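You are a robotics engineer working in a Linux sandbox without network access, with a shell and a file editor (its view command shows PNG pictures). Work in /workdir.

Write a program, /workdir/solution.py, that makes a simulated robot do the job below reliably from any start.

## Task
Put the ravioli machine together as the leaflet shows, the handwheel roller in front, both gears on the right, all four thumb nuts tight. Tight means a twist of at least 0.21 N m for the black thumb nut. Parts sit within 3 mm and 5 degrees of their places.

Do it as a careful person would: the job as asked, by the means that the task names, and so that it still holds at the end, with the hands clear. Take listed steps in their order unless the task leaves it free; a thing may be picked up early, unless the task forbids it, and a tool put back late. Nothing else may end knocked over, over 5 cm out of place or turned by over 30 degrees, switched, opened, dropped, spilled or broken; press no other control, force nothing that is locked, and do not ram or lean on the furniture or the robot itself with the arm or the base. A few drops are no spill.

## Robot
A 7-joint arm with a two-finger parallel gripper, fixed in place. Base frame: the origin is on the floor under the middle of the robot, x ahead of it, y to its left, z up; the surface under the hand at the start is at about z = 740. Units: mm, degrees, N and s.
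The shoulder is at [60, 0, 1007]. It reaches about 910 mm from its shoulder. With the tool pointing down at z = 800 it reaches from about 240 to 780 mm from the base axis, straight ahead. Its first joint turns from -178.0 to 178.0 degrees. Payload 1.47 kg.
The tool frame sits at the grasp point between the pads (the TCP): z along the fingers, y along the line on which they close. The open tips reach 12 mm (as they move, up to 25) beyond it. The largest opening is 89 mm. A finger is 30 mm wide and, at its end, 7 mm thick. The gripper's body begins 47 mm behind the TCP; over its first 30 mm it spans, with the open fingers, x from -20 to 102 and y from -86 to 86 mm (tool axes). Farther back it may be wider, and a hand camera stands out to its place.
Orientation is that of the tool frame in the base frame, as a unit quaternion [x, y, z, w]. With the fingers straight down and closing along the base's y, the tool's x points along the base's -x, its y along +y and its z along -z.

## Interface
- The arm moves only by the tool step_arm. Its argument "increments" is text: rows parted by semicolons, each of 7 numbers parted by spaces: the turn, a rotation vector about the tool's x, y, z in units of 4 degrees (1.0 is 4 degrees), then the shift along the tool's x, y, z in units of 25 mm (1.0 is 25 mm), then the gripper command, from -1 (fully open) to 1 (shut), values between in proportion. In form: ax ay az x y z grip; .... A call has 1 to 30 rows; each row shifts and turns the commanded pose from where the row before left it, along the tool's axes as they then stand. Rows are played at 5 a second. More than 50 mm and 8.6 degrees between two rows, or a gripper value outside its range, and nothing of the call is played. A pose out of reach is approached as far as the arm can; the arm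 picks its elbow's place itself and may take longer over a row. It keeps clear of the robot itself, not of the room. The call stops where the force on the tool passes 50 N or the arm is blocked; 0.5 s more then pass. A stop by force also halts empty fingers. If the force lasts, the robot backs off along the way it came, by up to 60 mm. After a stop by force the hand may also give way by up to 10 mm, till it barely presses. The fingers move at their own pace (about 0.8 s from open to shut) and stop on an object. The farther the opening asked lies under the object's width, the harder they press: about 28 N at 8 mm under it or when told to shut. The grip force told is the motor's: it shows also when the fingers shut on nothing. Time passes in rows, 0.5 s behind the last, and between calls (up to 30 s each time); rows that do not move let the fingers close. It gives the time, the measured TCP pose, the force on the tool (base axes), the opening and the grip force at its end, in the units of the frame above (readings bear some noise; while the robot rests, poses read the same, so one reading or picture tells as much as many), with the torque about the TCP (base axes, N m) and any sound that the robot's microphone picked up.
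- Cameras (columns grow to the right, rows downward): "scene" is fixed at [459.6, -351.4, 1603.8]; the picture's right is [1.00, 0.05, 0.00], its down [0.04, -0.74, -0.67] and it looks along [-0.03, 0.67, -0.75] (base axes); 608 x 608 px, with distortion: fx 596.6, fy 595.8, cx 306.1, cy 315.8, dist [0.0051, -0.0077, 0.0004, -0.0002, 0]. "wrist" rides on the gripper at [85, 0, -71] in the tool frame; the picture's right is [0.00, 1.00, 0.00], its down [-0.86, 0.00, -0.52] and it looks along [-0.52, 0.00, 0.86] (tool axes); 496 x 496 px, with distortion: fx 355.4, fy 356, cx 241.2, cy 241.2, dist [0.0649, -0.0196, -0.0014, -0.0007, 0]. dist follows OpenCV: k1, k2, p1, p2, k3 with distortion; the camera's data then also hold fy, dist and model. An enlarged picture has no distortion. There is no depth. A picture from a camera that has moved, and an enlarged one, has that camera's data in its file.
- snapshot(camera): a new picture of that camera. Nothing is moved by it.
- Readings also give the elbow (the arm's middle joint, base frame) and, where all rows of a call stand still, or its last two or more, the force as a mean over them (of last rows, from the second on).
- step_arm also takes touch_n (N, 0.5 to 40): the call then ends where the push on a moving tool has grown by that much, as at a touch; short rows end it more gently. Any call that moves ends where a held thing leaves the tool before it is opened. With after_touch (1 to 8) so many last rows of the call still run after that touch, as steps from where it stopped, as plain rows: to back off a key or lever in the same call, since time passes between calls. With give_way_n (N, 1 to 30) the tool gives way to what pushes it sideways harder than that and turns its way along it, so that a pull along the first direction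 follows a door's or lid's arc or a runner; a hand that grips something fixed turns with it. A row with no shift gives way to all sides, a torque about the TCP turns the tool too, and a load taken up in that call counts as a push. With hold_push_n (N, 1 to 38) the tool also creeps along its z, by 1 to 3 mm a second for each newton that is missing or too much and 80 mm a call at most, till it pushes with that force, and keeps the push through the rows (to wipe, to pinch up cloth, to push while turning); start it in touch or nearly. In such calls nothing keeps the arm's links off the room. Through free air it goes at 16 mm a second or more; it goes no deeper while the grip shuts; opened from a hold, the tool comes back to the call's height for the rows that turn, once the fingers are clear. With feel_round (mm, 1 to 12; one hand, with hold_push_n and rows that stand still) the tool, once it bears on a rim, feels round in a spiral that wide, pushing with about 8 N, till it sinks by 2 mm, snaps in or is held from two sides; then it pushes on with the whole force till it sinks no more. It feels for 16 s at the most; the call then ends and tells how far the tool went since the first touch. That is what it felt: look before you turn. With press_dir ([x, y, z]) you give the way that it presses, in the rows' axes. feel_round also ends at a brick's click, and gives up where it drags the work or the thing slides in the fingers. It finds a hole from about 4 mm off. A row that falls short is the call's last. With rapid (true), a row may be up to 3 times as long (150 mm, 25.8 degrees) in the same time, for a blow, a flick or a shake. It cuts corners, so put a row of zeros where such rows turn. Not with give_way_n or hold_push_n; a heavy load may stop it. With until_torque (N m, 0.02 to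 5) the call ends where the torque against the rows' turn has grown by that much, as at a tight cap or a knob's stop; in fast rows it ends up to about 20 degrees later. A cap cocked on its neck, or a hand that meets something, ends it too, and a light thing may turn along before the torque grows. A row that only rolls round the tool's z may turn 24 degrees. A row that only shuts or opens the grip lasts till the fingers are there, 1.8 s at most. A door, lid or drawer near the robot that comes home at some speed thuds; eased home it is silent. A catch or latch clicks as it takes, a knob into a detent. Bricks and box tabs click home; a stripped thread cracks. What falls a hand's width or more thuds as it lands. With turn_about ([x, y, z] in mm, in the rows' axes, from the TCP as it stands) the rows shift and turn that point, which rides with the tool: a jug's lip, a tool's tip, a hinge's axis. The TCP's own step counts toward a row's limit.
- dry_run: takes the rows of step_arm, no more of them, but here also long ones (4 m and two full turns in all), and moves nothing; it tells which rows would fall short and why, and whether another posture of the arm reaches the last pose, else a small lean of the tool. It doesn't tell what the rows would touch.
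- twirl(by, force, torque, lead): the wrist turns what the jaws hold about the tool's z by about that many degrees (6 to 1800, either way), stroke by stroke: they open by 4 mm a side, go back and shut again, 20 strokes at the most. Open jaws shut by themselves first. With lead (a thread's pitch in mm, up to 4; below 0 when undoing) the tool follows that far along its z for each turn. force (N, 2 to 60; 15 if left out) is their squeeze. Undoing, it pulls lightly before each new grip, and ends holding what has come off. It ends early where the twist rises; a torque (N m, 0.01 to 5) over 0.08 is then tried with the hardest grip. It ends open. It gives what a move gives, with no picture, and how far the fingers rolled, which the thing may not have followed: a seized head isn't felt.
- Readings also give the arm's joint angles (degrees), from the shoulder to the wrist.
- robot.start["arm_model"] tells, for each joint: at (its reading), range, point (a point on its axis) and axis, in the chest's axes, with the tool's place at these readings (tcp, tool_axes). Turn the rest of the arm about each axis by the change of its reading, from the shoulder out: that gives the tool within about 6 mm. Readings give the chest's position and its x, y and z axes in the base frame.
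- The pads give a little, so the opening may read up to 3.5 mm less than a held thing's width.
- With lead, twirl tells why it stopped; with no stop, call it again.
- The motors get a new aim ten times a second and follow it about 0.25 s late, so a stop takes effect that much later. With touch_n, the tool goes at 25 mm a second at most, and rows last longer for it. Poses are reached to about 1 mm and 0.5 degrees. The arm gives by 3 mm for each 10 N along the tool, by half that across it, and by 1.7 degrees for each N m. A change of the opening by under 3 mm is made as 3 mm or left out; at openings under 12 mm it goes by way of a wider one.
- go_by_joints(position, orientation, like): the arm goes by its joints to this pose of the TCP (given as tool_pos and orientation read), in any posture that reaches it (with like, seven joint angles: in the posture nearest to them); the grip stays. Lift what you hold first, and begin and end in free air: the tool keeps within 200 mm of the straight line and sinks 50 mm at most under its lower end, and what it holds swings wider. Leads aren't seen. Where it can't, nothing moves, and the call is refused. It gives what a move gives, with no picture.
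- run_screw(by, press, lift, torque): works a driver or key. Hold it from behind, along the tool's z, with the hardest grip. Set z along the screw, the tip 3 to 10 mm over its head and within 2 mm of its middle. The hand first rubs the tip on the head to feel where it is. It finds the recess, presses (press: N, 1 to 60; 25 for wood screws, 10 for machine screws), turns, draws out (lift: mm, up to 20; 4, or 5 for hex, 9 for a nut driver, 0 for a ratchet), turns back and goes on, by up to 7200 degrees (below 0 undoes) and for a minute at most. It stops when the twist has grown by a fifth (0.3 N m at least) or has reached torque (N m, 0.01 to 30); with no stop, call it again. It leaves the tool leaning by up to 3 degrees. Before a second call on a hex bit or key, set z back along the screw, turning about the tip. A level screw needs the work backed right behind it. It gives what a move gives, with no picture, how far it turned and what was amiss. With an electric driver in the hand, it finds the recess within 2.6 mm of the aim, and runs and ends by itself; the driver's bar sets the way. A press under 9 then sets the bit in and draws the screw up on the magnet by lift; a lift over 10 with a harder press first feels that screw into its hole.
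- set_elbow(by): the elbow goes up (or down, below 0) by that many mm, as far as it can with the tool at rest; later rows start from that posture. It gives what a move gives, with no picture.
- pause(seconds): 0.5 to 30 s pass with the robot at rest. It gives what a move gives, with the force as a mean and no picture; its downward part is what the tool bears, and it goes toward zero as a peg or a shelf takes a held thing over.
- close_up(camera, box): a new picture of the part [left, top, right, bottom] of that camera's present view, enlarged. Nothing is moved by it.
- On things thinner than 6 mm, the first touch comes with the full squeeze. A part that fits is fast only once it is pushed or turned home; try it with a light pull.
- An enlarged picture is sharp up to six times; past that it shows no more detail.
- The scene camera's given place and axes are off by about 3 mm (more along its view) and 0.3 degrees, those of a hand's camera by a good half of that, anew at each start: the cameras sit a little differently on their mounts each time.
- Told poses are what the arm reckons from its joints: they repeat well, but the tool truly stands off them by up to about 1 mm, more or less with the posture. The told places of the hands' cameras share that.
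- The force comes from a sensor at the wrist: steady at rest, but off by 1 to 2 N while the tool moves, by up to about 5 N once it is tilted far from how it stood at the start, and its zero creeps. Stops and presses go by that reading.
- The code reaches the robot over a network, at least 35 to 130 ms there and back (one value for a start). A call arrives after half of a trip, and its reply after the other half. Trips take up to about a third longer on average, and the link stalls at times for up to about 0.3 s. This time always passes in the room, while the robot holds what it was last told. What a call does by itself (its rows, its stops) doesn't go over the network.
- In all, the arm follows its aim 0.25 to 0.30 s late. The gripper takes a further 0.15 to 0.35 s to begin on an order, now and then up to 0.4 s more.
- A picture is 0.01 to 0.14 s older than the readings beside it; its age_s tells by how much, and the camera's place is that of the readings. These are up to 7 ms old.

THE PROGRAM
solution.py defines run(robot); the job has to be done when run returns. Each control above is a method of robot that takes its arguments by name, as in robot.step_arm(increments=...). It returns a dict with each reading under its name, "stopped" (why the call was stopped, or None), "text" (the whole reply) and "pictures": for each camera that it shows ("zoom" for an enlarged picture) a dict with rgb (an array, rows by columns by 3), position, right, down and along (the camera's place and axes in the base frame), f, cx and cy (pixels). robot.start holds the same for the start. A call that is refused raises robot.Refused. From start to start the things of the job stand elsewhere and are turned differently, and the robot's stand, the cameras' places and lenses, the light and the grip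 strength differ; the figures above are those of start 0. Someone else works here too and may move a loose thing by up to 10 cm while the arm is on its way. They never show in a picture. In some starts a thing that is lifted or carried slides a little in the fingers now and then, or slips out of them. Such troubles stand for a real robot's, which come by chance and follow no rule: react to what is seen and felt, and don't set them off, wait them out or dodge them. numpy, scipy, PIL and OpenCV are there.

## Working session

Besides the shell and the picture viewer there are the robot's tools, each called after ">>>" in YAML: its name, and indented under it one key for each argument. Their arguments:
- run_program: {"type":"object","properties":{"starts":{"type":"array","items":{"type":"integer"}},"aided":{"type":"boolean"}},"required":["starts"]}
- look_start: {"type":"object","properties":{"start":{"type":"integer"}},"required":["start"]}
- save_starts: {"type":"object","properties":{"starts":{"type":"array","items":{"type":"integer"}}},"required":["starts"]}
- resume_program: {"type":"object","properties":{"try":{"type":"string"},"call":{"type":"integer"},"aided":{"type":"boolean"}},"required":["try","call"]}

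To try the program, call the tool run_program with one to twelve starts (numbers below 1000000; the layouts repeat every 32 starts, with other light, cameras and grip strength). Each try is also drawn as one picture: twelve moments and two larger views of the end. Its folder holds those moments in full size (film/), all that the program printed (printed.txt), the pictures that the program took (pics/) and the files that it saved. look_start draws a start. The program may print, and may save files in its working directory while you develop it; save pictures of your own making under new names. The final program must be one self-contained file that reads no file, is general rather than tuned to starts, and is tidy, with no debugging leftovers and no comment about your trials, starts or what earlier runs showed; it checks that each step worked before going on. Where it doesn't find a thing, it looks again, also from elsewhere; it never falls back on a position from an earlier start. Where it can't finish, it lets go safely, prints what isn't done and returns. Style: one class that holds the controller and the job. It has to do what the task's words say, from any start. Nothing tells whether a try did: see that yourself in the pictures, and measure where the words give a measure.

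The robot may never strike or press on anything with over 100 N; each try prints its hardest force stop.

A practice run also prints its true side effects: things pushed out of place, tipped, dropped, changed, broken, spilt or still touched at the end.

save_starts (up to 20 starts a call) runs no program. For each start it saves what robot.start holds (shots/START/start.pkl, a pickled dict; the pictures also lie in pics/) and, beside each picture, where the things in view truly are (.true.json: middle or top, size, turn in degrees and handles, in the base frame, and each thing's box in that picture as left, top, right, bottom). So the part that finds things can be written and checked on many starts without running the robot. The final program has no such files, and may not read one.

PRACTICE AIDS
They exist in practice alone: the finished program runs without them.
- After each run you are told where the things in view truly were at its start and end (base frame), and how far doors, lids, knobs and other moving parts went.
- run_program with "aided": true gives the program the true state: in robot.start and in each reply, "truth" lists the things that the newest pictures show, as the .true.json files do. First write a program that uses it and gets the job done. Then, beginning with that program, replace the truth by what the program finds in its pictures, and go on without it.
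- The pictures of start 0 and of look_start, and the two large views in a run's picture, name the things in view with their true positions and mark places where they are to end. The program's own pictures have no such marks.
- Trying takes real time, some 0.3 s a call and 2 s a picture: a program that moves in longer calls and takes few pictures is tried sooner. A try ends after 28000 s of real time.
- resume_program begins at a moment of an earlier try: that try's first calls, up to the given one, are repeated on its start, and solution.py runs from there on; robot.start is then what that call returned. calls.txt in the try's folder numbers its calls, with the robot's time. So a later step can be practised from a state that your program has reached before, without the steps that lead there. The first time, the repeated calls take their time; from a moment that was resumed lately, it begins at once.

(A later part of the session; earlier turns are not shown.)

```bash
cd /workdir; cat src/p3_vision.py src/p4_arm.py src/p7_find.py; cat my/devrun.py my/lg
```

```text
# ---------------------------------------------------------------------------
# Vision

def make_view(picture, camera, cover):
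    """A picture with its edges and colours; cover holds the solids of the hand."""
    rgb = np.asarray(picture['rgb'], np.float32)
    soft = cv2.GaussianBlur(rgb, (0, 0), 0.8)
    tone = 100 * np.log(soft + 30)
    slopes = [cv2.Sobel(tone, -1, dx, 1 - dx, scale=1 / 8) for dx in (1, 0)]
    return Record(camera=camera, cover=cover, size=np.array(rgb.shape[1::-1]), slopes=slopes,
                  colours=colour_maps(soft), dist=picture.get('dist', np.zeros(5)),
                  focal=np.array([picture['f'], picture.get('fy', picture['f'])]),
                  centre=np.array([picture['cx'], picture['cy']]) - 0.5)


def colour_maps(rgb):
    """How much each pixel has of each colour, judged against the grey of the table."""
    pixels = rgb[::4, ::4].reshape(-1, 3)
    grey = pixels[(np.ptp(pixels, axis=1) < 0.3 * pixels.max(1)) & (pixels.max(1) > 55)]
    red, green, blue = np.moveaxis(rgb / (np.median(grey, 0) if len(grey) else 128), 2, 0) + 0.05
    light = (red + green + blue) / 3

    def ramp(value, none, full):
        return np.clip((value - none) / (full - none), 0, 1).astype(np.float32)

    plain = ramp(np.abs(red - blue) / light, 0.6, 0.35)
    warm = ramp(green / red, 0.42, 0.55)
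    return {'red': ramp(green / red, 0.62, 0.45) * ramp(blue / red, 0.7, 0.5),
            'blue': ramp(red / blue, 0.7, 0.5),
            'yellow': warm * ramp(blue / green, 0.68, 0.48),
            'wood': warm * ramp(blue / red, 0.75, 0.6),
            'white': plain * ramp(light, 1.0, 1.35),
            'black': plain * ramp(light, 0.9, 0.6)}


def project(view, points):
    """Pixels of the points, and which of them fall into the picture."""
    local = apply(inverse(view.camera), points)
    x, y = (local[:, :2] / np.maximum(local[:, 2:], 1)).T
    k1, k2, p1, p2, k3 = view.dist
    r2 = np.minimum(x * x + y * y, 1.5)
    gain = 1 + r2 * (k1 + r2 * (k2 + r2 * k3))
    pixels = np.c_[x * gain + 2 * p1 * x * y + p2 * (r2 + 2 * x * x),
                   y * gain + 2 * p2 * x * y + p1 * (r2 + 2 * y * y)] * view.focal + view.centre
    return pixels, (local[:, 2] > 20) & ((pixels > 4) & (pixels < view.size - 5)).all(1)


def ray(view, pixel):
    return unit(view.camera[:3, :3] @ np.r_[(pixel - view.centre) / view.focal, 1])


def pick(image, pixels):
    pixels = np.asarray(pixels, np.float32)
    return cv2.remap(image, pixels[..., 0], pixels[..., 1], cv2.INTER_LINEAR,
                     borderMode=cv2.BORDER_REPLICATE)


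def outline(form, eye):
    """Edge points of a shape that it does not hide itself, seen from the eye (its own axes)."""
    points, ways = [form.points], [form.ways]
    for start, end, radius in form.tubes:
        axis = unit(np.subtract(end, start))
        toward = np.cross(np.cross(axis, eye - start), axis)
        lean = min(radius / (np.linalg.norm(toward) + 1e-9), 1)
        for side in SIDES:
            out = unit(toward) * lean + side * np.cross(axis, unit(toward)) * np.sqrt(1 - lean ** 2)
            more = samples(np.array([[start, end]]) + radius * out, form.spacing)
            points.append(more[0])
            ways.append(more[1])
    points, ways = np.vstack(points), np.vstack(ways)
    keep = ~hidden(form.walls, points, eye, -0.5) & (np.abs((unit(eye - points) * ways).sum(1)) < 0.97)
    return points[keep], ways[keep]


def in_sight(view, points, others):
    seen = project(view, points)[1]
    eye = view.camera[:3, 3]
    seen[seen] = ~(hidden(view.cover, points[seen], eye, 1.0) | hidden(others, points[seen], eye, -0.3))
    return seen


def in_the_way(view, form, pose, solids):
    """Those of the solids that could hide a part of the shape."""
    eye = view.camera[:3, 3]
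    middle = apply(pose, form.points.mean(0))
    size = np.linalg.norm(form.points - form.points.mean(0), axis=1).max()
    way = middle - eye
    part = np.clip((solids[:, :3] - eye) @ way / (way @ way), 0, 1)
    off = np.linalg.norm(solids[:, :3] - eye - part[:, None] * way, axis=1)
    return solids[off < size + np.linalg.norm(solids[:, 12:15], axis=1)]


def visible_edges(view, form, pose, others):
    points, ways = outline(form, apply(inverse(pose), view.camera[:3, 3]))
    seen = in_sight(view, apply(pose, points), in_the_way(view, form, pose, others))
    return points[seen], ways[seen]


def edge_offsets(view, points, ways, reach):
    """For each edge point: how many pixels away the picture has such an edge, how sure
    that is, and the pixels per mm that a move of the point makes toward it."""
    pixels = project(view, points)[0]
    tangent = unit(project(view, points + 0.2 * ways)[0] - pixels)
    normal = np.c_[-tangent[:, 1], tangent[:, 0]]
    steps = np.arange(-reach - 0.5, reach + 0.6, 0.5)
    line = pixels[:, None] + normal[:, None] * steps[:, None]
    gx, gy = (pick(slope, line) for slope in view.slopes)
    across, lengthwise = (np.linalg.norm(gx * way[:, None, :1] + gy * way[:, None, 1:], axis=2)
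                          for way in (normal, tangent))
    strength = np.maximum(across - 1.2 * lengthwise, 0)[:, 1:-1]
    peak = (across[:, 1:-1] >= across[:, 2:]) & (across[:, 1:-1] > across[:, :-2])
    merit = peak * np.sqrt(strength) * np.exp(-(steps[1:-1] / reach) ** 2)
    rows, best = np.arange(len(points)), merit.argmax(1)
    before, at, after = (across[rows, best + k] for k in range(3))
    offset = steps[best + 1] + 0.25 * np.clip((before - after) / np.minimum(before - 2 * at + after, -1e-6), -2, 2)
    sure = np.clip((strength * peak)[rows, best] / 6 - 0.25, 0, 1)
    local = apply(inverse(view.camera), points)
    pull = np.c_[normal, -(normal * local[:, :2]).sum(1) / local[:, 2]] * view.focal[0] / local[:, 2:]
    return offset, sure, pull @ view.camera[:3, :3].T


def sensitivity(points, pull, basis):
    """Pixels per mm and per degree of a move along and about the axes of the basis."""
    spin = np.radians(np.cross(points - basis[:3, 3], pull))
    return np.c_[pull @ basis[:3, :3], spin @ basis[:3, :3]]


def nudge(step):
    return shift(*step[:3]) @ turn(step[3:], 1)


def robust_step(rows, offsets, sure, stiffness, so_far, reach):
    """The least-squares step, with little weight on edges that belong to something else."""
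    step = np.zeros(len(stiffness))
    for scale in np.maximum(0.5, reach * 0.6 ** np.arange(1, 7)):
        weight = sure / (1 + ((offsets - rows @ step) / scale) ** 2)
        step = np.linalg.solve(rows.T @ (rows * weight[:, None]) + np.diag(stiffness),
                               rows.T @ (weight * offsets) - stiffness * so_far)
    return step


def fit(form, pose, views, others, slack, basis=None, reaches=(6, 4, 3, 2, 2)):
    """Fit a shape to the pictures.  slack tells how far it may be off along and about the
    axes of the basis (the base's axes at its origin, if left out)."""
    basis = shift(*pose[:3, 3]) if basis is None else basis
    in_basis = inverse(basis) @ pose
    stiffness = 3 / np.maximum(slack, 1e-3) ** 2
    total = np.zeros(6)
    for count, reach in enumerate(reaches):
        if count in (0, 2):
            edges = [(view, *visible_edges(view, form, pose, others)) for view in views]
        found = []
        for view, points, ways in edges:
            if len(points):
                points = apply(pose, points)
                offsets, sure, pull = edge_offsets(view, points, ways @ pose[:3, :3].T, reach)
                found.append((sensitivity(points, pull, basis @ shift(*total[:3])), offsets, sure))
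        if not found:
            break
        total += robust_step(*map(np.concatenate, zip(*found)), stiffness, total, reach)
        pose = basis @ nudge(total) @ in_basis
    return pose


def balance(ways):
    """Weights that let the few edges across a long part count beside the many along it."""
    group = np.abs(ways).argmax(1)
    weights = (np.bincount(group)[group] + 0.03 * len(ways)) ** -0.6
    return weights / weights.mean()


def judge(form, pose, views, others):
    """How well the pictures bear out a shape at this pose: the share of its edges and of its
    colours that is there, and how much of it is in sight (1 for a whole view from above)."""
    edges, colours = [np.empty(0)], [np.empty(0)]
    for view in views:
        points, ways = visible_edges(view, form, pose, others)
        if not len(points):
            continue
        offsets, sure, pull = edge_offsets(view, apply(pose, points), ways @ pose[:3, :3].T, 3)
        allowed = np.maximum(1.2, 0.7 * np.linalg.norm(pull, axis=1))
        edges.append(balance(ways) * sure * np.exp(-0.5 * (offsets / allowed) ** 2))
        eye = apply(inverse(pose), view.camera[:3, 3])
        for name, skin in form.skins.items():
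            skin = apply(pose, skin[~hidden(form.walls, skin, eye, -1.2)])
            skin = skin[in_sight(view, skin, in_the_way(view, form, pose, others))]
            if len(skin):
                colours.append(pick(view.colours[name], project(view, skin)[0][:, None])[:, 0])
    edges, colours = np.concatenate(edges), np.concatenate(colours)
    return Record(edges=edges.sum() / max(len(edges), 1),
                  colour=colours.mean() if len(colours) else 1.0,
                  seen=len(edges) / len(outline(form, 500 * Z)[0]))


def open_pixels(view, others):
    """1 where neither the hand nor one of the other solids is in the picture."""
    mask = np.ones(view.size[::-1], np.float32)
    for solid in np.vstack([view.cover, others]):
        corners = surface(solid, solid[12] if solid[15] else 200, -0.5)
        corners = corners[apply(inverse(view.camera), corners)[:, 2] > 15]
        if len(corners) > 2:
            pixels = np.clip(project(view, corners)[0], -4000, 4000)
            cv2.fillConvexPoly(mask, cv2.convexHull(pixels.round().astype(np.int32)), 0)
    return mask


BINS = 12


def evidence(views, masks, grid, colours):
    """For a level grid of points: how much the pictures show an edge running each of BINS
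    ways there, and each of the colours."""
    size = grid.shape[:2]
    total, weight = np.zeros((BINS + len(colours), *size), np.float32), np.zeros(size, np.float32)
    angles = np.arange(BINS) * np.pi / BINS
    for view, mask in zip(views, masks):
        pixels, inside = project(view, grid.reshape(-1, 3))
        pixels, inside = pixels.reshape(*size, 2).astype(np.float32), inside.reshape(size)
        seen = pick(mask, pixels) * inside
        if not seen.any():
            continue
        gx, gy = (pick(slope, pixels) for slope in view.slopes)
        per_y, per_x = (unit(step).astype(np.float32) for step in np.gradient(pixels, axis=(0, 1)))
        dx, dy = (gx * per[..., :1] + gy * per[..., 1:] for per in (per_x, per_y))
        xx, xy, yy = (dx * dx).sum(2), (dx * dy).sum(2), (dy * dy).sum(2)
        power = xx + yy + 1e-6
        sure = np.clip(np.sqrt(power) / 7 - 0.25, 0, 1)
        for index, angle in enumerate(angles):
            sin, cos = np.float32(np.sin(angle)), np.float32(np.cos(angle))
            share = (xx * sin * sin - 2 * xy * sin * cos + yy * cos * cos) / power
            total[index] += seen * sure * np.clip(5 * share - 3.7, 0, 1)
        for index, name in enumerate(colours):
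            total[BINS + index] += seen * pick(view.colours[name], pixels)
        weight += seen
    total /= weight + 0.1
    clutter = total[:BINS].mean(0)
    for layer in total[:BINS]:
        layer[:] = cv2.dilate(layer, np.ones((2, 2))) * 0.5 + 0.5 * cv2.dilate(layer, np.ones((3, 3))) - 0.7 * clutter
    return total


def probes_of(form, rest):
    """What to look for where: (point, an edge's heading or a colour's name, weight).
    Around a coloured body, its colour counts against it."""
    eye = apply(inverse(rest), 3000 * Z)
    points, ways = outline(form, eye)
    points, ways = apply(rest, points), ways @ rest[:3, :3].T
    flat = np.flatnonzero(np.abs(ways[:, 2]) < 0.5)
    shares = np.cumsum(balance(ways[flat])) / len(flat)
    chosen = flat[np.searchsorted(shares, np.linspace(0.005, 0.995, 100))]
    probes = [(points[index], np.arctan2(ways[index, 1], ways[index, 0]), times / 100)
              for index, times in zip(*np.unique(chosen, return_counts=True))]
    skins = {name: apply(rest, skin[~hidden(form.walls, skin, eye, -1.2)])
             for name, skin in form.skins.items()}
    for name, skin in skins.items():
        if len(skin):
            weight = 0.5 * len(skin) / sum(map(len, skins.values()))
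            some = skin[::max(1, len(skin) // 25)]
            probes += [(point, name, weight / len(some)) for point in some]
            xs, ys, _ = np.linspace(skin.min(0) - 9, skin.max(0) + 9, 3).T
            probes += [(np.array([xs[i], ys[j], skin[:, 2].max()]), name, -weight / 10)
                       for i, j in np.ndindex(3, 3) if (i, j) != (1, 1)]
    return probes


def search(form, rest, views, others, area, headings, count, cell):
    """The likeliest poses of a shape that lies as rest says.  area is a pose on the table
    with the limits of x and y in its axes."""
    origin, *limits = area
    probes, names = probes_of(form, rest), list(form.skins)
    rim = int(max(np.hypot(*point[:2]) for point, _, _ in probes) / cell) + 2
    x, y = (low + cell * np.arange(-rim, (high - low) // cell + rim + 1) for low, high in limits)
    plane = apply(origin, np.stack(np.broadcast_arrays(x, y[:, None], 0), -1))
    masks = [open_pixels(view, others) for view in views]
    heights = np.array([point[2] for point, _, _ in probes])
    storeys = np.round(heights / (2.5 * cell))
    layers = {storey: evidence(views, masks, plane + heights[storeys == storey].mean() * Z, names)
              for storey in set(storeys)}

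    rows, columns = len(y) - 2 * rim, len(x) - 2 * rim
    best, best_heading = np.full((rows, columns), -1, np.float32), np.zeros((rows, columns))
    for heading in headings:
        spin = turn(Z, heading)[:2, :2] / cell
        score = np.zeros((rows, columns), np.float32)
        for (point, what, weight), storey in zip(probes, storeys):
            index = (BINS + names.index(what) if isinstance(what, str)
                     else round((what + np.radians(heading)) / np.pi * BINS) % BINS)
            column, row = (round(value) + rim for value in spin @ point[:2])
            cv2.scaleAdd(layers[storey][index, row:row + rows, column:column + columns],
                         weight, score, score)
        best_heading[score > best] = heading
        best = np.maximum(best, score)

    found = []
    for _ in range(count):
        row, column = np.unravel_index(best.argmax(), best.shape)
        found.append((best[row, column], origin @ shift(x[column + rim], y[row + rim])
                      @ turn(Z, best_heading[row, column]) @ rest))
        cv2.circle(best, (int(column), int(row)), 6, -1, -1)
    return found


def calibrate(frame, views):
    """The frame's pose and the error of the camera's mount, from views on all sides."""
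    form, total = SHAPES['frame'], np.zeros(12)
    stiffness = 3 / np.array([20, 20, 0.05, 0.001, 0.001, 5, 2, 2, 2, 0.25, 0.25, 0.25]) ** 2
    pose = frame
    for reach in (6, 4, 3, 2, 2, 2):
        found = []
        for view in views:
            view = Record(**{**vars(view), 'camera': view.camera @ nudge(total[6:])})
            points, ways = visible_edges(view, form, pose, np.empty((0, 16)))
            points = apply(pose, points)
            offsets, sure, pull = edge_offsets(view, points, ways @ pose[:3, :3].T, reach)
            found.append((np.c_[sensitivity(points, pull, pose), -sensitivity(points, pull, view.camera)],
                          offsets, sure))
        total += robust_step(*map(np.concatenate, zip(*found)), stiffness, total, reach)
        pose = frame @ nudge(total[:6])
    return pose, nudge(total[6:])


# ---------------------------------------------------------------------------
# The arm's kinematics, for many postures at once

def make_arm(start):
    model = start['arm_model']
    chest = pose_of(start['chest axes'], start['chest position'])
    arm = Record(at=np.array(model['at']), limits=np.array(model['range']),
                 points=apply(chest, model['point']), axes=unit(model['axis']) @ chest[:3, :3].T,
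                 tool=tool_pose(start))
    arm.shoulder = arm.points[1]
    arm.stretch = np.linalg.norm(np.diff(arm.points[[1, 3, 5]], axis=0), axis=1).sum()
    return arm


def tool_pose(reply):
    return pose_of(Rotation.from_quat(reply['orientation']).as_matrix().T, reply['tool_pos'])


def forward(arm, joints):
    """Tool poses, and a point and the axis of each joint."""
    link = np.tile(np.eye(4), (len(joints), 1, 1))
    points, axes = [], []
    for point, axis, angle in zip(arm.points, arm.axes, np.radians(joints - arm.at).T):
        points.append(link[:, :3, :3] @ point + link[:, :3, 3])
        axes.append(link[:, :3, :3] @ axis)
        twist = np.zeros((4, 4))
        twist[:3, :3], twist[:3, 3] = np.cross(np.eye(3), axis), np.cross(point, axis)
        link = link @ (np.eye(4) + np.sin(angle)[:, None, None] * twist
                       + (1 - np.cos(angle))[:, None, None] * (twist @ twist))
    return link @ arm.tool, np.stack(points, 1), np.stack(axes, 1)


def postures(arm, poses):
    """Joint angles for the tool poses, with the elbow upright; NaN where there are none."""
    wrist = poses[:, :3, 3] - 247 * poses[:, :3, 2] - arm.shoulder
    bearing = np.arctan2(wrist[:, 1], wrist[:, 0])
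    outward = np.c_[np.cos(bearing), np.sin(bearing), 0 * bearing]
    lean = np.degrees(np.arcsin((poses[:, :3, 2] * outward).sum(1)))
    heading = np.degrees(np.arctan2(poses[:, 1, 1], poses[:, 0, 1])) + 90
    span = np.clip(np.hypot(wrist[:, 0], wrist[:, 1]) - 76, 150, 600)
    joints = np.zeros((len(poses), 7))
    joints[:, 0], joints[:, 6] = np.degrees(bearing), np.degrees(bearing) - heading
    joints[:, 1], joints[:, 3] = 0.17 * span - 75, 215 - 0.22 * span
    joints[:, 5] = np.maximum(70 - lean, 20)
    free, busy = [0, 1, 3, 4, 5, 6], np.arange(len(poses))
    for _ in range(30):
        tool, points, axes = forward(arm, joints[busy])
        error = np.c_[poses[busy, :3, 3] - tool[:, :3, 3],
                      5 * rotation_vector(poses[busy] @ np.linalg.inv(tool))]
        slope = np.concatenate([np.radians(np.cross(axes, tool[:, None, :3, 3] - points)), 5 * axes], 2)[:, free]
        step = np.linalg.solve(slope @ slope.transpose(0, 2, 1) + 0.02 * np.eye(6), slope @ error[..., None])[..., 0]
        joints[np.ix_(busy, free)] += step * np.minimum(1, 25 / (np.abs(step).max(1, keepdims=True) + 1e-9))
        busy = busy[np.abs(error).max(1) > 0.5]
        if not len(busy):
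            break
    joints[:, 6] = (joints[:, 6] + 180) % 360 - 180
    joints[busy] = np.nan
    return joints


def stretch(arm, joints):
    """How far the wrist is from the shoulder."""
    return np.linalg.norm(forward(arm, joints)[1][:, 5] - arm.shoulder, axis=1)


def strain(arm, joints):
    """How awkward each posture is; infinite where the arm should not take it."""
    known = np.nan_to_num(joints)
    reach = stretch(arm, known)
    _, shoulder, _, _, forearm, wrist, roll = known.T
    spare = np.minimum(known - arm.limits[:, 0], arm.limits[:, 1] - known)

    def beyond(value, easy, hard):
        return np.maximum((value - easy) / (hard - easy), 0) ** 2

    cost = (np.abs(roll) / 200 + 2 * beyond(np.abs(roll), 110, 160) + 2 * beyond(np.abs(forearm), 45, 110)
            + 2 * beyond(np.abs(wrist), 35, 10) + 2 * beyond(-shoulder, 30, 65)
            + 2 * beyond(reach, arm.stretch - 50, arm.stretch - 10))
    fine = ((spare[:, :6].min(1) > 8) & (spare[:, 6] > 15) & (np.abs(forearm) < 125)
            & (reach < arm.stretch - 10) & ~np.isnan(joints).any(1))
    return np.where(fine, cost, np.inf)


def arm_spheres(arm, joints):
    """Spheres that cover the forearm and the wrist."""
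    tool, points, _ = forward(arm, joints)
    elbow, wrist, top = points[:, 3], points[:, 5], tool[:, :3, 3] - 247 * tool[:, :3, 2]
    centres = [elbow + part * (wrist - elbow) for part in np.linspace(0, 1, 8)]
    return np.stack(centres + [(wrist + top) / 2, top], 1), np.array([70.0] * 8 + [60, 50])



# ---------------------------------------------------------------------------
# Finding things

FLAT = np.array([8, 8, 0, 0, 0, 10])
CREDIBLE = 0.27


def camera_pose(picture):
    return pose_of([picture['right'], picture['down'], picture['along']], picture['position'])


def red_spots(picture):
    """Where the large red patches of a picture are, the largest first."""
    view = make_view(picture, camera_pose(picture), solids_of([]))
    red = cv2.morphologyEx(np.uint8(view.colours['red'] > 0.5), cv2.MORPH_OPEN, np.ones((3, 3)))
    _, _, sizes, centres = cv2.connectedComponentsWithStats(red)
    eye = view.camera[:3, 3]
    ways = [ray(view, centres[1 + index]) for index in np.argsort(-sizes[1:, 4])[:3]]
    return [eye + way * (TABLE + 50 - eye[2]) / way[2] for way in ways]


def credit(kind, pose, views, others):
    """How far the pictures bear out a thing at this pose; about a half if it is there."""
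    found = judge(SHAPES[kind], pose, views, others)
    return found.edges * (0.3 + 0.7 * found.colour) * found.seen / (found.seen + 0.25)


def best_fit(kind, starts, views, others, slack, basis=None):
    """The credit and the pose of the best fit from these starts."""
    poses = [fit(SHAPES[kind], pose, views, others, slack, basis) for pose in starts]
    credits = [credit(kind, pose, views, others) for pose in poses]
    return max(credits), poses[np.argmax(credits)]


def collides(kind, pose, things):
    """Whether a thing at this pose would be inside one of the others."""
    solids = solids_of([thing for thing in things if {thing.kind, kind} != {'guard', 'rack'}
                        and not ('cradle' in (thing.kind, kind) and 'roller' in thing.kind + kind)])
    alike = solids_of([thing for thing in things if thing.kind == kind])
    hull = SHAPES[kind].hull
    return gaps_at(solids, hull, [pose])[0] < -4 or gaps_at(alike, hull, [pose])[0] < 0.5


def find(kind, count, rests, views, things, area):
    """Up to count more things of a kind, lying in the area in one of these ways."""
    others, found = solids_of(things, 'walls'), []
    for rest in rests:
        headings = KIT[kind].headings
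        if rest[2, 2] < 0.9:
            headings = range(0, 360, headings.step)
        for score, pose in search(SHAPES[kind], rest, views, others, area, headings, count + 8,
                                  KIT[kind].cell):
            sure, pose = best_fit(kind, [pose], views, others, FLAT)
            if sure > CREDIBLE:
                found.append((sure + 0.3 * score, pose))
    new = []
    for _, pose in sorted(found, key=lambda entry: -entry[0]):
        if len(new) < count and not collides(kind, pose, things + new):
            new.append(Record(kind=kind, pose=pose, placed=False))
    return new


def refit(thing, views, others):
    """The credit and the pose of a thing that lies about where it was last seen."""
    origin = shift(*thing.pose[:2, 3], TABLE)
    entry = KIT[thing.kind]
    near = search(SHAPES[thing.kind], inverse(origin) @ thing.pose, views, others,
                  (origin, both(18), both(18)), entry.headings.step * np.arange(-4, 5), 2, 1.5)
    sure, pose = best_fit(thing.kind, [thing.pose] + [pose for _, pose in near], views, others, FLAT)
    return sure, min(pose @ entry.twins, key=lambda twin: apart(twin, thing.pose)[1])
"""dev harness: logs every call and the key measures; optional short cuts"""
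import sys; sys.path.insert(0,'/workdir/my')
import contextlib, traceback, time, pickle, importlib, os
import numpy as np, cv2
np.set_printoptions(precision=1,suppress=True,linewidth=220,floatmode='fixed')
KIND={'white lower bearing':'white bearing','blue upper bearing':'blue bearing','catch pan':'pan','yellow finger guard':'guard','clamp bar':'bar','filling hopper':'hopper','black thumb nut':'nut','plain roller':'plain roller','handwheel roller':'handwheel roller'}
SKIP=('time_s','tool_pos','orientation','wrist_force','torque','opening','gripper_force','joint angles','elbow','chest position','chest axes','truth','mean force','joints allow','stops so far')
def make(core,quick=False,upto=None):
    C=core
    def six(P): return '%s %s'%(P[:3,3],C.rotation_vector(P))
    mv=C.make_view
    def make_view(p,*a):
        v=mv(p,*a); v.rgb=p['rgb']; return v
    C.make_view=make_view
    class Dev(C.Assembler):
        n=0; npic=0; shots=[]
        def inF(s,P): return C.inverse(s.frame)@P if s.frame is not None else P
        def call(s,control,**a):
            s.n+=1; old=s.state
            try: return super().call(control,**a)
            finally:
                r=s.state
                if control=='snapshot': s.npic+=1
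                elif r is not old:
                    extra=[l for l in r['text'].split('\n') if not l.startswith(SKIP) and 'as much as was asked' not in l]
                    print('   #%d %.0fs %s%s %s F%s w%.1f%s %s'%(s.n,r['time_s'],control[:5],'t' if 'touch_n' in a else '',s.inF(s.tool)[:3,3],np.array(r['wrist_force']),r['opening'],' TOUCH' if 'as much as' in (r['stopped'] or '') else '',extra or ''))
                else: print('   #%d refused'%s.n,control)
        def look(s):
            v=super().look(); v.n=s.n; s.last=v
            s.shots.append(dict(n=s.n,picture=s.state['pictures']['wrist'],tool=s.tool,opening=s.state['opening'],mount=s.mount,truth=s.state.get('truth'),frame=s.frame,
                things=[(t.kind,t.pose.copy(),t.placed,t is s.held) for t in s.things]))
            return v
        def true(s,kind,pose):
            T=[t for t in s.state.get('truth') or [] if KIND.get(t['name'])==kind]
            if not T: return ''
            c=C.apply(pose,(C.SHAPES[kind].hull[0].min(0)+C.SHAPES[kind].hull[0].max(0))/2)
            t=min(T,key=lambda t:np.linalg.norm(t['centre']-c))
            return 'TRUE-ours %s tilt %s'%(s.frame[:3,:3].T@(t['centre']-c),t['tilt'])
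        def note(s,name,things):
            v=s.last; k=2; im=cv2.resize(v.rgb[:,:,::-1],None,fx=k,fy=k,interpolation=cv2.INTER_CUBIC)
            for kind,pose,others in things:
                pts,_=C.visible_edges(v,C.SHAPES[kind],pose,others)
                if len(pts):
                    for x,y in (C.project(v,C.apply(pose,pts))[0]+0.5)*k-0.5: cv2.circle(im,(int(round(x)),int(round(y))),1,(0,255,0),-1)
            cv2.imwrite('n%03d_%s.jpg'%(s.n,name.replace(' ','')),im)
        def gather(s,views,area,upset,*a):
            old=list(s.things); t=time.process_time(); r=super().gather(views,area,upset,*a)
            new=[t for t in s.things if not any(t is o for o in old)]
            print('gather %d views %.0fs:'%(len(views),time.process_time()-t),' '.join('%s%s%s'%(t.kind[:3],s.inF(t.pose)[:3,3].round().astype(int),'' if t.pose[2,2]>.99 else 'up%s'%t.pose[2,:3]) for t in new),'lacking',[k for k in C.KIT if s.lacking(k)])
            if views and len(new)<6: s.note('gather',[(t.kind,t.pose,s.walls(t)) for t in new])
            return r
        def measure_frame(s,pose):
            super().measure_frame(pose); print('frame',six(s.frame),'mount',six(s.mount))
        def choose(s,kind,seat):
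            t=time.process_time(); a,b,part=r=super().choose(kind,seat)
            print('== %s -> %s  from %s w%d c%.1f tilt%.0f | %s drop %.1f tilt%.0f (%.0fs cpu)'%(kind,s.inF(seat)[:3,3],s.inF(part.pose)[:3,3],a.grip.width,a.grip.cost,np.degrees(np.arccos(min(1,-a.tool[2,2]))),'seat' if b.is_seat else 'STAGE',b.drop,np.degrees(np.arccos(min(1,-b.tool[2,2]))),time.process_time()-t))
            return r
        def line_up(s,part,hold):
            old=part.pose; n=s.npic
            try: r=super().line_up(part,hold); return r
            finally:
                if s.npic>n:
                    print('line_up moved',six(C.inverse(old)@part.pose),'credit %.2f'%C.credit(part.kind,part.pose,[s.last],s.walls(part)),s.true(part.kind,part.pose))
                    s.note('line_'+part.kind,[(part.kind,part.pose,s.walls(part))])
        def sight_held(s,view):
            old=s.in_hand; super().sight_held(view); p=s.held
            d=C.shift(z=-18)@s.in_hand@C.inverse(old)@C.shift(z=18)
            print('in hand moved',six(d),'credit %.2f'%C.credit(p.kind,p.pose,[view],s.walls(p)),s.true(p.kind,p.pose))
            s.note('held_'+p.kind,[(p.kind,p.pose,s.walls(p)),('frame',s.frame,s.walls(s.things[0]))])
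        def frame_error(s,view):
            e=super().frame_error(view); print('frame error',six(C.inverse(s.frame)@e@s.frame)); return e
        def seen_at(s,part,seat,views):
            sure,pose=r=super().seen_at(part,seat,views)
            print('SEEN %s off'%part.kind,six(C.inverse(seat)@pose),'credit %.2f'%sure,s.true(part.kind,seat))
            s.note('seen_'+part.kind,[(part.kind,pose,s.walls(part))]); return r
        def tighten(s,*a):
            if not quick: return super().tighten(*a)
            s.held=None
    def run(robot):
        with open('log.txt','w',buffering=1) as f, contextlib.redirect_stdout(f):
            d=Dev(robot); t=time.time()
            try: d.assemble()
            except Exception: traceback.print_exc(file=f)
            print('END robot %.0fs wall %.0fs'%(d.state['time_s'],time.time()-t))
            pickle.dump(d.shots,open('shots.pkl','wb'))
    run.Dev=Dev
    return run
#!/bin/bash
# lg RUN START [from [to]] : log lines (calls from..to) ; without from: summary
f=/workdir/runs/$1_start$2/log.txt
if [ -z "$3" ]; then grep -vE "^   #|^frame error|^gather" $f | cut -c1-170
else awk -v a=$3 -v b=${4:-99999} '/^   #/{n=substr($1,2)+0} n>=a&&n<=b' $f | cut -c1-210; fi
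```

```bash
cd /workdir; ls runs | tail; my/lg 017 0 | tail -40; tail -30 runs/017_start0/calls.txt | cut -c1-400
```

```text
016_start4
016_start5
016_start6
016_start7
016_start8
016_start9
017_start0
017_start1
017_start10
017_start6
  File "/workdir/my/core.py", line 1200, in call
    reply = getattr(self.robot, control)(**arguments)
           ~~~~~~~~~~~~^^
Refused: it found no way there; nothing moved

The above exception was the direct cause of the following exception:

Traceback (most recent call last):
  File "/workdir/my/devrun.py", line 82, in run
    try: d.assemble()
         ~~~~~~~~~~^^
  File "/workdir/my/core.py", line 1580, in assemble
    self.recover()
    ~~~~~~~~~~~~^^
  File "/workdir/my/core.py", line 1566, in recover
    self.review(self.spot)
    ~~~~~~~~~~~^^^^^^^^^^^
  File "/workdir/my/core.py", line 1389, in review
    views += self.view_of(spot, distance, views, slant)
             ~~~~~~~~~~~~^^^^^^^^^^^^^^^^^^^^^^^^^^^^^^
  File "/workdir/my/core.py", line 1323, in view_of
    self.travel(tools[index], way)
    ~~~~~~~~~~~^^^^^^^^^^^^^^^^^^^
  File "/workdir/my/core.py", line 1276, in travel
    self.swing(end.pose, end.joints)
    ~~~~~~~~~~^^^^^^^^^^^^^^^^^^^^^^
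  File "/workdir/my/core.py", line 1292, in swing
    return self.swing(pose, joints)
           ~~~~~~~~~~^^^^^^^^^^^^^^
  File "/workdir/my/core.py", line 1291, in swing
    self.swing(forward(self.arm, halfway[None])[0][0], halfway)
    ~~~~~~~~~~^^^^^^^^^^^^^^^^^^^^^^^^^^^^^^^^^^^^^^^^^^^^^^^^^
  File "/workdir/my/core.py", line 1290, in swing
    raise Setback(str(refusal)) from refusal
core.Setback: it found no way there; nothing moved
END robot 142s wall 258s
31 78.0 s snapshot
32 79.2 s step_arm
33 85.9 s step_arm
34 88.8 s step_arm
35 90.1 s step_arm
36 92.4 s step_arm
37 93.7 s step_arm
38 96.5 s go_by_joints
39 98.5 s step_arm
40 101.2 s step_arm
41 103.9 s step_arm
42 105.0 s step_arm
43 107.1 s step_arm
44 107.2 s snapshot
45 110.6 s step_arm
46 112.9 s go_by_joints
47 114.8 s step_arm
48 115.0 s snapshot
49 116.2 s step_arm
50 120.7 s step_arm
51 122.2 s step_arm
52 124.6 s step_arm
53 126.3 s step_arm
54 127.8 s go_by_joints
55 127.9 s snapshot
56 132.0 s go_by_joints
57 132.1 s snapshot
58 140.2 s go_by_joints
59 140.4 s snapshot
60 142.1 s go_by_joints
```

```bash
cd /workdir; my/lg 017 10 | tail -45; echo; my/lg 017 6 | tail -60
```

```text
line_up moved [-0.4  0.5  0.0] [ 0.0 -0.0  0.6] credit 0.54 TRUE-ours [ 0.0 -0.3  0.0] tilt 0
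in hand moved [-0.2  0.0  0.2] [-0.1 -1.0 -0.2] credit 0.47 TRUE-ours [-0.1  0.5  0.4] tilt 0
in hand moved [-0.1 -0.1  0.1] [ 0.0  0.1 -0.2] credit 0.50 TRUE-ours [-0.2 -0.4  0.7] tilt 1
in hand moved [-0.3 -0.0  0.1] [-0.0  0.1  0.1] credit 0.47 TRUE-ours [0.5 0.7 0.1] tilt 1
in hand moved [ 0.1  0.1 -0.2] [-0.1 -0.1 -0.1] credit 0.49 TRUE-ours [0.3 0.0 0.3] tilt 1
SEEN white bearing off [-0.0  0.4  5.5] [-0.5  0.0 -0.2] credit 0.49 TRUE-ours [-0.7 -0.6  0.0] tilt 0
== white bearing -> [ 85.0 -26.5  76.0]  from [-132.8  128.4    0.0] w25 c1.0 tilt14 | seat drop 0.0 tilt0 (1s cpu)
line_up moved [0.4 0.2 0.0] [ 0.0 -0.0  0.1] credit 0.42 TRUE-ours [ 0.2 -0.1  0.0] tilt 0
in hand moved [-0.1  0.6  0.2] [-0.4  0.8  0.2] credit 0.22 TRUE-ours [ 0.9  0.1 -0.0] tilt 14
in hand moved [-0.3  0.1 -0.3] [-0.6 -0.3  0.3] credit 0.19 TRUE-ours [ 0.4  0.3 -0.2] tilt 14
in hand moved [-0.1  0.2 -0.1] [-0.7 -0.2  0.2] credit 0.21 TRUE-ours [ 0.2  0.8 -0.5] tilt 13
in hand moved [0.0 0.1 0.2] [-0.9  0.1  0.5] credit 0.24 TRUE-ours [-0.2  0.5 -0.5] tilt 12
in hand moved [-0.2 -0.5  0.2] [-0.9 -0.2  0.5] credit 0.26 TRUE-ours [-0.2  0.8 -0.4] tilt 10
in hand moved [-0.1 -0.5  0.5] [-1.6 -0.7  0.8] credit 0.33 TRUE-ours [0.5 1.3 0.4] tilt 10
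Setback: the white bearing does not go in.
Traceback (most recent call last):
  File "/workdir/my/core.py", line 1576, in assemble
    if self.install(kind, self.frame @ seat):
       ~~~~~~~~~~~~^^^^^^^^^^^^^^^^^^^^^^^^^
  File "/workdir/my/core.py", line 1548, in install
    part.pose = self.lay(laying)
                ~~~~~~~~^^^^^^^^
  File "/workdir/my/core.py", line 1497, in lay
    raise Setback(f'the {part.kind} does not go in')
core.Setback: the white bearing does not go in

During handling of the above exception, another exception occurred:

Traceback (most recent call last):
  File "/workdir/my/devrun.py", line 82, in run
    try: d.assemble()
         ~~~~~~~~~~^^
  File "/workdir/my/core.py", line 1580, in assemble
    self.recover()
    ~~~~~~~~~~~~^^
  File "/workdir/my/core.py", line 1564, in recover
    part.pose = self.lay(self.way_back)
                ~~~~~~~~^^^^^^^^^^^^^^^
  File "/workdir/my/core.py", line 1486, in lay
    self.travel(raised(hold.tool, hover))
    ~~~~~~~~~~~^^^^^^^^^^^^^^^^^^^^^^^^^^
  File "/workdir/my/core.py", line 1272, in travel
    raise Setback('there is no free way for the hand')
core.Setback: there is no free way for the hand
END robot 308s wall 648s

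in hand moved [-0.9 -0.4  1.6] [ 0.0  1.0 -0.2] credit 0.50 TRUE-ours [-0.5  0.5  0.9] tilt 0
SEEN blue bearing off [0.2 0.3 3.0] [-0.3  0.4 -0.5] credit 0.54 TRUE-ours [-0.5 -0.5  0.0] tilt 0
== guard -> [ 0.0 60.0 68.0]  from [302.3  64.3   6.0] w4 c0.5 tilt0 | seat drop 12.0 tilt0 (6s cpu)
line_up moved [-1.0  0.0 -0.0] [ 0.0 -0.0  0.1] credit 0.65 TRUE-ours [-0.9 -0.1  0.0] tilt 0
Setback: the guard slipped out of the fingers.
== guard -> [ 0.0 60.0 68.0]  from [303.7  63.5   6.0] w4 c0.5 tilt0 | seat drop 12.0 tilt0 (6s cpu)
line_up moved [-0.0 -0.3  0.0] [ 0.0 -0.0 -0.1] credit 0.65 TRUE-ours [-1.3  0.1  0.0] tilt 0
in hand moved [-0.1 -0.0 -0.7] [ 0.2  0.1 -0.1] credit 0.32 TRUE-ours [ 0.2  0.1 -0.3] tilt 0
SEEN guard off [-0.2 -0.8  0.4] [-0.7 -0.3 -0.1] credit 0.58 TRUE-ours [-1.5 -0.0  0.0] tilt 0
== guard -> [ -0.0 -60.0  68.0]  from [312.8 102.8   6.0] w4 c0.5 tilt0 | seat drop 12.0 tilt0 (3s cpu)
line_up moved [-0.3  0.3  0.0] [ 0.0 -0.0  0.3] credit 0.67 TRUE-ours [-0.6  0.5  0.0] tilt 0
in hand moved [-0.4 -0.5  2.5] [1.4 1.8 0.0] credit 0.43 TRUE-ours [0.5 0.9 2.5] tilt 0
SEEN guard off [-0.3  0.1  0.3] [-0.0 -0.4 -0.1] credit 0.50 TRUE-ours [-1.5 -0.0  0.0] tilt 0
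== bar -> [-85.0   0.0 120.0]  from [ 188.3 -154.6   -0.0] w24 c0.0 tilt0 | seat drop 0.0 tilt0 (0s cpu)
line_up moved [ 0.4 -0.3 -0.0] [ 0.0 -0.0  0.0] credit 0.63 TRUE-ours [-0.7  0.1 -1.5] tilt 0
in hand moved [-0.2  0.2  0.2] [-0.0 -0.4 -0.0] credit 0.64 TRUE-ours [-0.3 -0.1 -1.3] tilt 0
SEEN bar off [ 0.1  0.5 -0.4] [ 0.2 -0.4  0.1] credit 0.63 TRUE-ours [-0.5  1.0 -1.5] tilt 0
== bar -> [ 85.0   0.0 120.0]  from [ 334.3 -118.7    0.0] w24 c0.8 tilt15 | seat drop 0.0 tilt15 (0s cpu)
line_up moved [-0.2  0.6 -0.0] [-0.0 -0.0  0.1] credit 0.63 TRUE-ours [-0.3  0.3 -1.5] tilt 0
in hand moved [-0.2  0.3  0.7] [-0.2 -0.3 -0.2] credit 0.59 TRUE-ours [-0.9  0.1 -0.9] tilt 0
SEEN bar off [-0.2  0.0 -0.0] [-0.5 -0.1 -0.3] credit 0.60 TRUE-ours [-0.5 -0.0 -1.5] tilt 0
== nut -> [-85.0  60.0 132.0]  from [-162.4 -188.5   -0.0] w27 c0.0 tilt0 | seat drop 0.0 tilt0 (0s cpu)
line_up moved [-0.4  0.2 -0.0] [-0.0  0.0 -1.0] credit 0.67 
in hand moved [-1.6  0.1  1.6] [ 0.3  0.5 -0.1] credit 0.59 
in hand moved [-0.3  0.1  0.0] [ 0.1  0.0 -0.0] credit 0.58 
in hand moved [0.0 0.1 0.2] [ 0.1 -0.0 -0.0] credit 0.56 
in hand moved [-0.1 -0.3 -0.2] [ 0.0  0.2 -0.1] credit 0.59 
in hand moved [ 0.1 -0.1  0.2] [ 0.1 -0.1 -0.0] credit 0.58 
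in hand moved [ 0.0 -0.1  0.1] [-0.0 -0.3  0.0] credit 0.57 
Setback: the nut does not go in.
Traceback (most recent call last):
  File "/workdir/my/core.py", line 1576, in assemble
    if self.install(kind, self.frame @ seat):
       ~~~~~~~~~~~~^^^^^^^^^^^^^^^^^^^^^^^^^
  File "/workdir/my/core.py", line 1548, in install
    part.pose = self.lay(laying)
                ~~~~~~~~^^^^^^^^
  File "/workdir/my/core.py", line 1497, in lay
    raise Setback(f'the {part.kind} does not go in')
core.Setback: the nut does not go in

During handling of the above exception, another exception occurred:

Traceback (most recent call last):
  File "/workdir/my/devrun.py", line 82, in run
    try: d.assemble()
         ~~~~~~~~~~^^
  File "/workdir/my/core.py", line 1580, in assemble
    self.recover()
    ~~~~~~~~~~~~^^
  File "/workdir/my/core.py", line 1564, in recover
    part.pose = self.lay(self.way_back)
                ~~~~~~~~^^^^^^^^^^^^^^^
  File "/workdir/my/core.py", line 1486, in lay
    self.travel(raised(hold.tool, hover))
    ~~~~~~~~~~~^^^^^^^^^^^^^^^^^^^^^^^^^^
  File "/workdir/my/core.py", line 1272, in travel
    raise Setback('there is no free way for the hand')
core.Setback: there is no free way for the hand
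END robot 752s wall 1477s
```

```bash
cd /workdir; my/lg 017 10 60 200 | grep -v "^Traceback\|^  File\|^    " | head -150
```

```text
   #60 136s step_ [-84.5  26.7 176.0] F[ 0.0  0.1 -0.4] w24.8 
   #61 140s step_t [-84.9  26.8 138.8] F[ 0.4  0.6 -0.4] w24.8 TOUCH 
   #62 141s step_ [-85.2  26.1 177.0] F[-0.1  0.0 -0.2] w24.8 
in hand moved [-0.7  0.2  1.3] [-0.1  1.4  0.1] credit 0.50 TRUE-ours [-0.2  0.7 -0.2] tilt 3
frame error [0.3 0.3 0.4] [ 0.0 -0.0  0.1]
   #64 143s step_ [-84.4  29.6 176.6] F[ 0.1 -0.1 -0.4] w24.8 
   #65 145s step_t [-84.4  28.7 160.9] F[-0.3 -0.3 -0.1] w24.8 TOUCH 
   #66 146s step_ [-85.2  29.9 176.1] F[ 0.0 -0.1 -0.1] w24.8 
in hand moved [ 0.4 -0.2 -0.3] [ 0.0  0.6 -0.0] credit 0.48 TRUE-ours [ 0.2 -0.2 -0.6] tilt 1
frame error [0.0 0.9 0.4] [0.0 0.0 0.1]
   #68 148s step_ [-84.2  27.1 177.3] F[-0.2 -0.1 -0.6] w24.8 
   #69 150s step_t [-84.9  27.9 155.2] F[ 0.9  1.1 -0.8] w24.8 TOUCH 
   #70 152s step_ [-84.4  26.5 178.3] F[ 0.1  0.1 -0.2] w24.8 
in hand moved [ 0.3  0.2 -0.0] [-0.1  0.4 -0.2] credit 0.49 TRUE-ours [-0.4 -0.3 -0.8] tilt 1
frame error [0.1 1.0 0.5] [0.0 0.0 0.1]
   #72 153s step_ [-83.5  28.7 177.5] F[ 0.0 -0.1 -0.6] w24.8 
   #73 158s step_t [-84.4  28.6 121.3] F[-0.7 -0.4  2.7] w24.8 
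   #74 160s step_ [-84.0  27.8 119.2] F[ 0.1 -0.1 -0.2] w31.4 
   #75 162s step_ [-83.3  35.1 208.4] F[-0.3  0.0  0.0] w31.4 
frame error [0.3 0.9 0.0] [-0.0  0.0  0.1]
SEEN white bearing off [0.1 1.2 2.7] [-0.9  0.2  0.2] credit 0.50 TRUE-ours [0.3 0.3 0.0] tilt 0
== white bearing -> [-85.0 -26.5  76.0]  from [-383.8 -150.1    0.0] w25 c0.0 tilt0 | seat drop 0.0 tilt0 (1s cpu)
   #77 165s step_ [-83.2  35.2 208.5] F[-0.1 -0.2  0.1] w35.3 
   #78 168s go_by [-384.1 -150.8  123.1] F[ 0.0 -0.1  0.0] w35.3 
line_up moved [0.6 0.8 0.0] [-0.0  0.0  1.7] credit 0.40 TRUE-ours [0.1 0.5 0.0] tilt 0
   #80 169s step_ [-384.6 -148.9  123.3] F[0.0 0.0 0.0] w35.3 
   #81 174s step_t [-384.7 -150.0   32.8] F[-0.1  0.0 -0.1] w35.3 
   #82 175s step_ [-384.7 -150.0   32.9] F[ 0.0 -0.2  0.2] w24.8 
   #83 178s step_t [-384.2 -150.5   77.6] F[ 0.0  0.2 -0.2] w24.8 
   #84 180s go_by [-84.9 -26.5 219.9] F[ 0.0  0.0 -0.2] w24.8 
   #85 184s step_t [-85.4 -26.9 165.1] F[-0.1  0.1 -0.5] w24.8 
in hand moved [0.4 0.2 0.0] [0.1 0.8 0.3] credit 0.43 TRUE-ours [-0.1  0.2 -0.3] tilt 0
frame error [-0.1  0.5  0.1] [-0.0 -0.0  0.1]
   #87 185s step_ [-85.0 -25.4 165.3] F[-0.3 -0.3 -0.3] w24.8 
   #88 187s step_t [-85.2 -26.6 146.1] F[-0.1 -0.4 -0.5] w24.8 TOUCH 
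   #89 189s step_ [-84.7 -26.3 167.1] F[ 0.0 -0.2 -0.4] w24.8 
in hand moved [ 0.1 -0.1 -0.2] [-0.0  0.2  0.0] credit 0.44 TRUE-ours [-0.1 -0.9 -0.5] tilt 1
frame error [0.1 0.6 0.2] [-0.0  0.0  0.1]
   #91 190s step_ [-84.8 -26.1 164.8] F[-0.3 -0.1 -0.2] w24.8 
   #92 195s step_t [-84.9 -25.9 109.2] F[-1.0 -0.3  0.2] w24.8 TOUCH 
   #93 196s step_ [-84.9 -25.8 109.2] F[-0.2  0.0 -0.2] w30.4 
   #94 199s step_ [-85.0 -23.9 199.4] F[-0.2 -0.2 -0.1] w30.4 
frame error [-0.1  0.8  0.0] [-0.0 -0.0  0.1]
SEEN white bearing off [0.0 0.7 2.3] [-0.4  0.1  0.2] credit 0.51 TRUE-ours [ 0.3 -0.4  0.0] tilt 0
== white bearing -> [85.0 26.5 76.0]  from [-464.7  -75.9   -0.0] w25 c0.8 tilt15 | seat drop 0.0 tilt15 (1s cpu)
   #96 201s step_ [-84.9 -23.9 199.2] F[-0.1 -0.3 -0.2] w34.3 
   #97 203s go_by [-451.9  -97.5  123.8] F[ 0.0  0.2 -0.5] w34.3 
line_up moved [-0.4  0.5  0.0] [ 0.0 -0.0  0.6] credit 0.54 TRUE-ours [ 0.0 -0.3  0.0] tilt 0
   #99 206s step_ [-452.0  -98.6  122.5] F[-0.4  0.0 -0.2] w34.3 
   #100 210s step_t [-464.2  -77.7   36.4] F[ 0.0 -0.1 -0.4] w34.3 
   #101 212s step_ [-464.3  -77.7   36.4] F[ 0.0  0.1 -0.4] w24.8 
   #102 214s step_t [-464.0  -77.7   82.0] F[-0.2 -0.3 -0.6] w24.8 
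   #103 216s step_ [-464.3  -77.4  107.1] F[-0.3 -0.2 -0.2] w24.8 
   #104 218s go_by [ 83.4  24.0 263.4] F[-0.1  0.0 -0.3] w24.8 
   #105 224s step_t [ 85.8  23.6 168.2] F[-0.1  0.1 -0.5] w24.8 
in hand moved [-0.2  0.0  0.2] [-0.1 -1.0 -0.2] credit 0.47 TRUE-ours [-0.1  0.5  0.4] tilt 0
frame error [-0.4  0.4 -0.0] [ 0.0 -0.0 -0.1]
   #107 225s step_ [ 85.0  24.1 168.8] F[-0.4  0.1 -0.6] w24.8 
   #108 228s step_t [ 85.1  23.9 150.5] F[-0.3 -0.1 -0.8] w24.8 TOUCH 
   #109 229s step_ [ 85.4  24.6 169.0] F[-0.4 -0.1 -0.7] w24.8 
in hand moved [-0.1 -0.1  0.1] [ 0.0  0.1 -0.2] credit 0.50 TRUE-ours [-0.2 -0.4  0.7] tilt 1
frame error [-0.3  0.4 -0.0] [ 0.0 -0.0 -0.1]
   #111 230s step_ [ 84.2  24.8 168.4] F[-0.2 -0.2 -0.6] w24.8 
   #112 233s step_t [ 84.3  23.9 150.0] F[ 0.0 -0.3 -1.1] w24.8 TOUCH 
   #113 234s step_ [ 84.0  24.5 169.7] F[-0.4 -0.3 -0.4] w24.8 
in hand moved [-0.3 -0.0  0.1] [-0.0  0.1  0.1] credit 0.47 TRUE-ours [0.5 0.7 0.1] tilt 1
frame error [-0.3  0.2 -0.2] [-0.0 -0.0 -0.1]
   #115 235s step_ [ 84.9  25.9 168.4] F[-0.1 -0.3 -0.6] w24.8 
   #116 238s step_t [ 84.4  25.8 153.2] F[-0.4 -0.5 -0.2] w24.8 TOUCH 
   #117 239s step_ [ 84.6  25.9 168.3] F[-0.3  0.0 -0.7] w24.8 
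in hand moved [ 0.1  0.1 -0.2] [-0.1 -0.1 -0.1] credit 0.49 TRUE-ours [0.3 0.0 0.3] tilt 1
frame error [-0.5  0.3 -0.0] [ 0.0 -0.0 -0.1]
   #119 240s step_ [ 84.7  23.6 168.4] F[-0.2 -0.1 -0.5] w24.8 
   #120 244s step_t [ 84.5  23.8 123.8] F[ 4.0  2.7 -2.1] w24.8 TOUCH 
   #121 245s step_ [ 84.5  23.7 124.1] F[ 4.2  2.7 -2.2] w24.8 
   #122 247s step_t [ 84.5  23.9 113.8] F[2.5 1.9 0.8] w24.8 
   #123 248s step_ [ 84.3  22.9 112.7] F[-0.2 -0.1 -0.1] w30.4 
   #124 251s step_ [ 85.4  -1.5 199.7] F[-0.4 -0.1 -0.4] w30.4 
frame error [-0.4  0.3 -0.0] [-0.0 -0.0 -0.0]
SEEN white bearing off [-0.0  0.4  5.5] [-0.5  0.0 -0.2] credit 0.49 TRUE-ours [-0.7 -0.6  0.0] tilt 0
== white bearing -> [ 85.0 -26.5  76.0]  from [-132.8  128.4    0.0] w25 c1.0 tilt14 | seat drop 0.0 tilt0 (1s cpu)
   #126 254s step_ [ 85.3  -1.4 199.5] F[-0.5  0.0 -0.4] w34.3 
   #127 257s go_by [-140.8  103.6  220.1] F[-0.3 -0.5 -0.4] w34.3 
   #128 262s step_t [-141.0  103.7  126.2] F[-0.1 -0.1 -0.1] w34.3 
line_up moved [0.4 0.2 0.0] [ 0.0 -0.0  0.1] credit 0.42 TRUE-ours [ 0.2 -0.1  0.0] tilt 0
   #130 263s step_ [-141.1  103.8  126.4] F[-0.2 -0.1 -0.2] w34.3 
   #131 268s step_t [-134.2  125.7   38.3] F[-0.5 -0.2 -0.3] w34.3 
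   #132 269s step_ [-134.2  125.7   38.4] F[-0.3 -0.3 -0.2] w26.4 
   #133 272s step_t [-134.3  125.3   83.2] F[ 0.1 -0.1 -0.5] w26.4 
   #134 274s step_ [-134.0  125.6  178.4] F[-0.2  0.0 -0.6] w26.4 
   #135 277s go_by [ 85.3 -26.7 225.9] F[-0.3  0.2 -0.3] w26.4 
   #136 280s step_t [ 84.9 -26.3 170.8] F[-0.4 -0.1  0.0] w26.4 
in hand moved [-0.1  0.6  0.2] [-0.4  0.8  0.2] credit 0.22 TRUE-ours [ 0.9  0.1 -0.0] tilt 14
frame error [-0.3  0.4  0.2] [-0.0 -0.0  0.0]
   #138 282s step_ [ 84.0 -25.7 171.5] F[-0.2 -0.1 -0.4] w26.4 
   #139 284s step_t [ 84.1 -25.6 161.1] F[-0.3 -0.3  0.3] w26.4 TOUCH 
   #140 285s step_ [ 84.0 -25.6 171.7] F[-0.2 -0.1 -0.7] w26.4 
in hand moved [-0.3  0.1 -0.3] [-0.6 -0.3  0.3] credit 0.19 TRUE-ours [ 0.4  0.3 -0.2] tilt 14
frame error [-0.6  0.4  0.2] [-0.0 -0.0  0.0]
   #142 286s step_ [ 84.3 -25.7 170.3] F[-0.1 -0.4 -0.5] w26.4 
   #143 288s step_t [ 84.3 -25.8 161.3] F[-0.4 -0.3  0.4] w26.4 TOUCH 
   #144 289s step_ [ 84.1 -26.2 169.9] F[ 0.0 -0.3 -0.4] w26.4 
in hand moved [-0.1  0.2 -0.1] [-0.7 -0.2  0.2] credit 0.21 TRUE-ours [ 0.2  0.8 -0.5] tilt 13
frame error [-0.5  0.3  0.2] [-0.0 -0.0 -0.0]
   #146 291s step_ [ 84.0 -23.9 170.8] F[-0.3 -0.2 -0.5] w26.4 
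   #147 293s step_t [ 83.8 -23.5 160.6] F[-0.1 -0.2 -0.1] w26.4 TOUCH 
   #148 294s step_ [ 84.5 -24.4 171.1] F[-0.3 -0.4 -0.3] w26.4 
in hand moved [0.0 0.1 0.2] [-0.9  0.1  0.5] credit 0.24 TRUE-ours [-0.2  0.5 -0.5] tilt 12
frame error [-0.2  0.3  0.1] [-0.0 -0.0  0.0]
   #150 295s step_ [ 84.4 -27.3 170.3] F[-0.1 -0.3 -0.3] w26.4 
   #151 298s step_t [ 83.4 -26.8 151.9] F[ 0.2  0.7 -0.4] w26.4 TOUCH 
   #152 299s step_ [ 84.1 -27.5 171.2] F[-0.2 -0.2 -0.5] w26.4 
in hand moved [-0.2 -0.5  0.2] [-0.9 -0.2  0.5] credit 0.26 TRUE-ours [-0.2  0.8 -0.4] tilt 10
frame error [-0.5  0.4  0.2] [-0.0 -0.0 -0.0]
   #154 300s step_ [ 87.0 -24.9 170.7] F[-0.2 -0.4 -0.3] w26.4 
   #155 302s step_t [ 86.8 -25.0 160.5] F[-0.1 -0.3  0.2] w26.4 TOUCH 
   #156 304s step_ [ 86.7 -24.9 170.8] F[ 0.0 -0.2 -0.6] w26.4 
in hand moved [-0.1 -0.5  0.5] [-1.6 -0.7  0.8] credit 0.33 TRUE-ours [0.5 1.3 0.4] tilt 10
frame error [-0.6  0.2  0.3] [-0.0 -0.0  0.0]
   #158 305s step_ [ 84.6 -26.6 171.1] F[-0.2 -0.3 -0.5] w26.4 
   #159 307s step_t [ 84.6 -26.8 154.4] F[-0.2 -0.3 -0.2] w26.4 TOUCH 
   #160 308s step_ [ 84.6 -26.3 171.6] F[-0.1 -0.1 -0.5] w26.4 
Setback: the white bearing does not go in.
core.Setback: the white bearing does not go in

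During handling of the above exception, another exception occurred:

core.Setback: there is no free way for the hand
END robot 308s wall 648s
```

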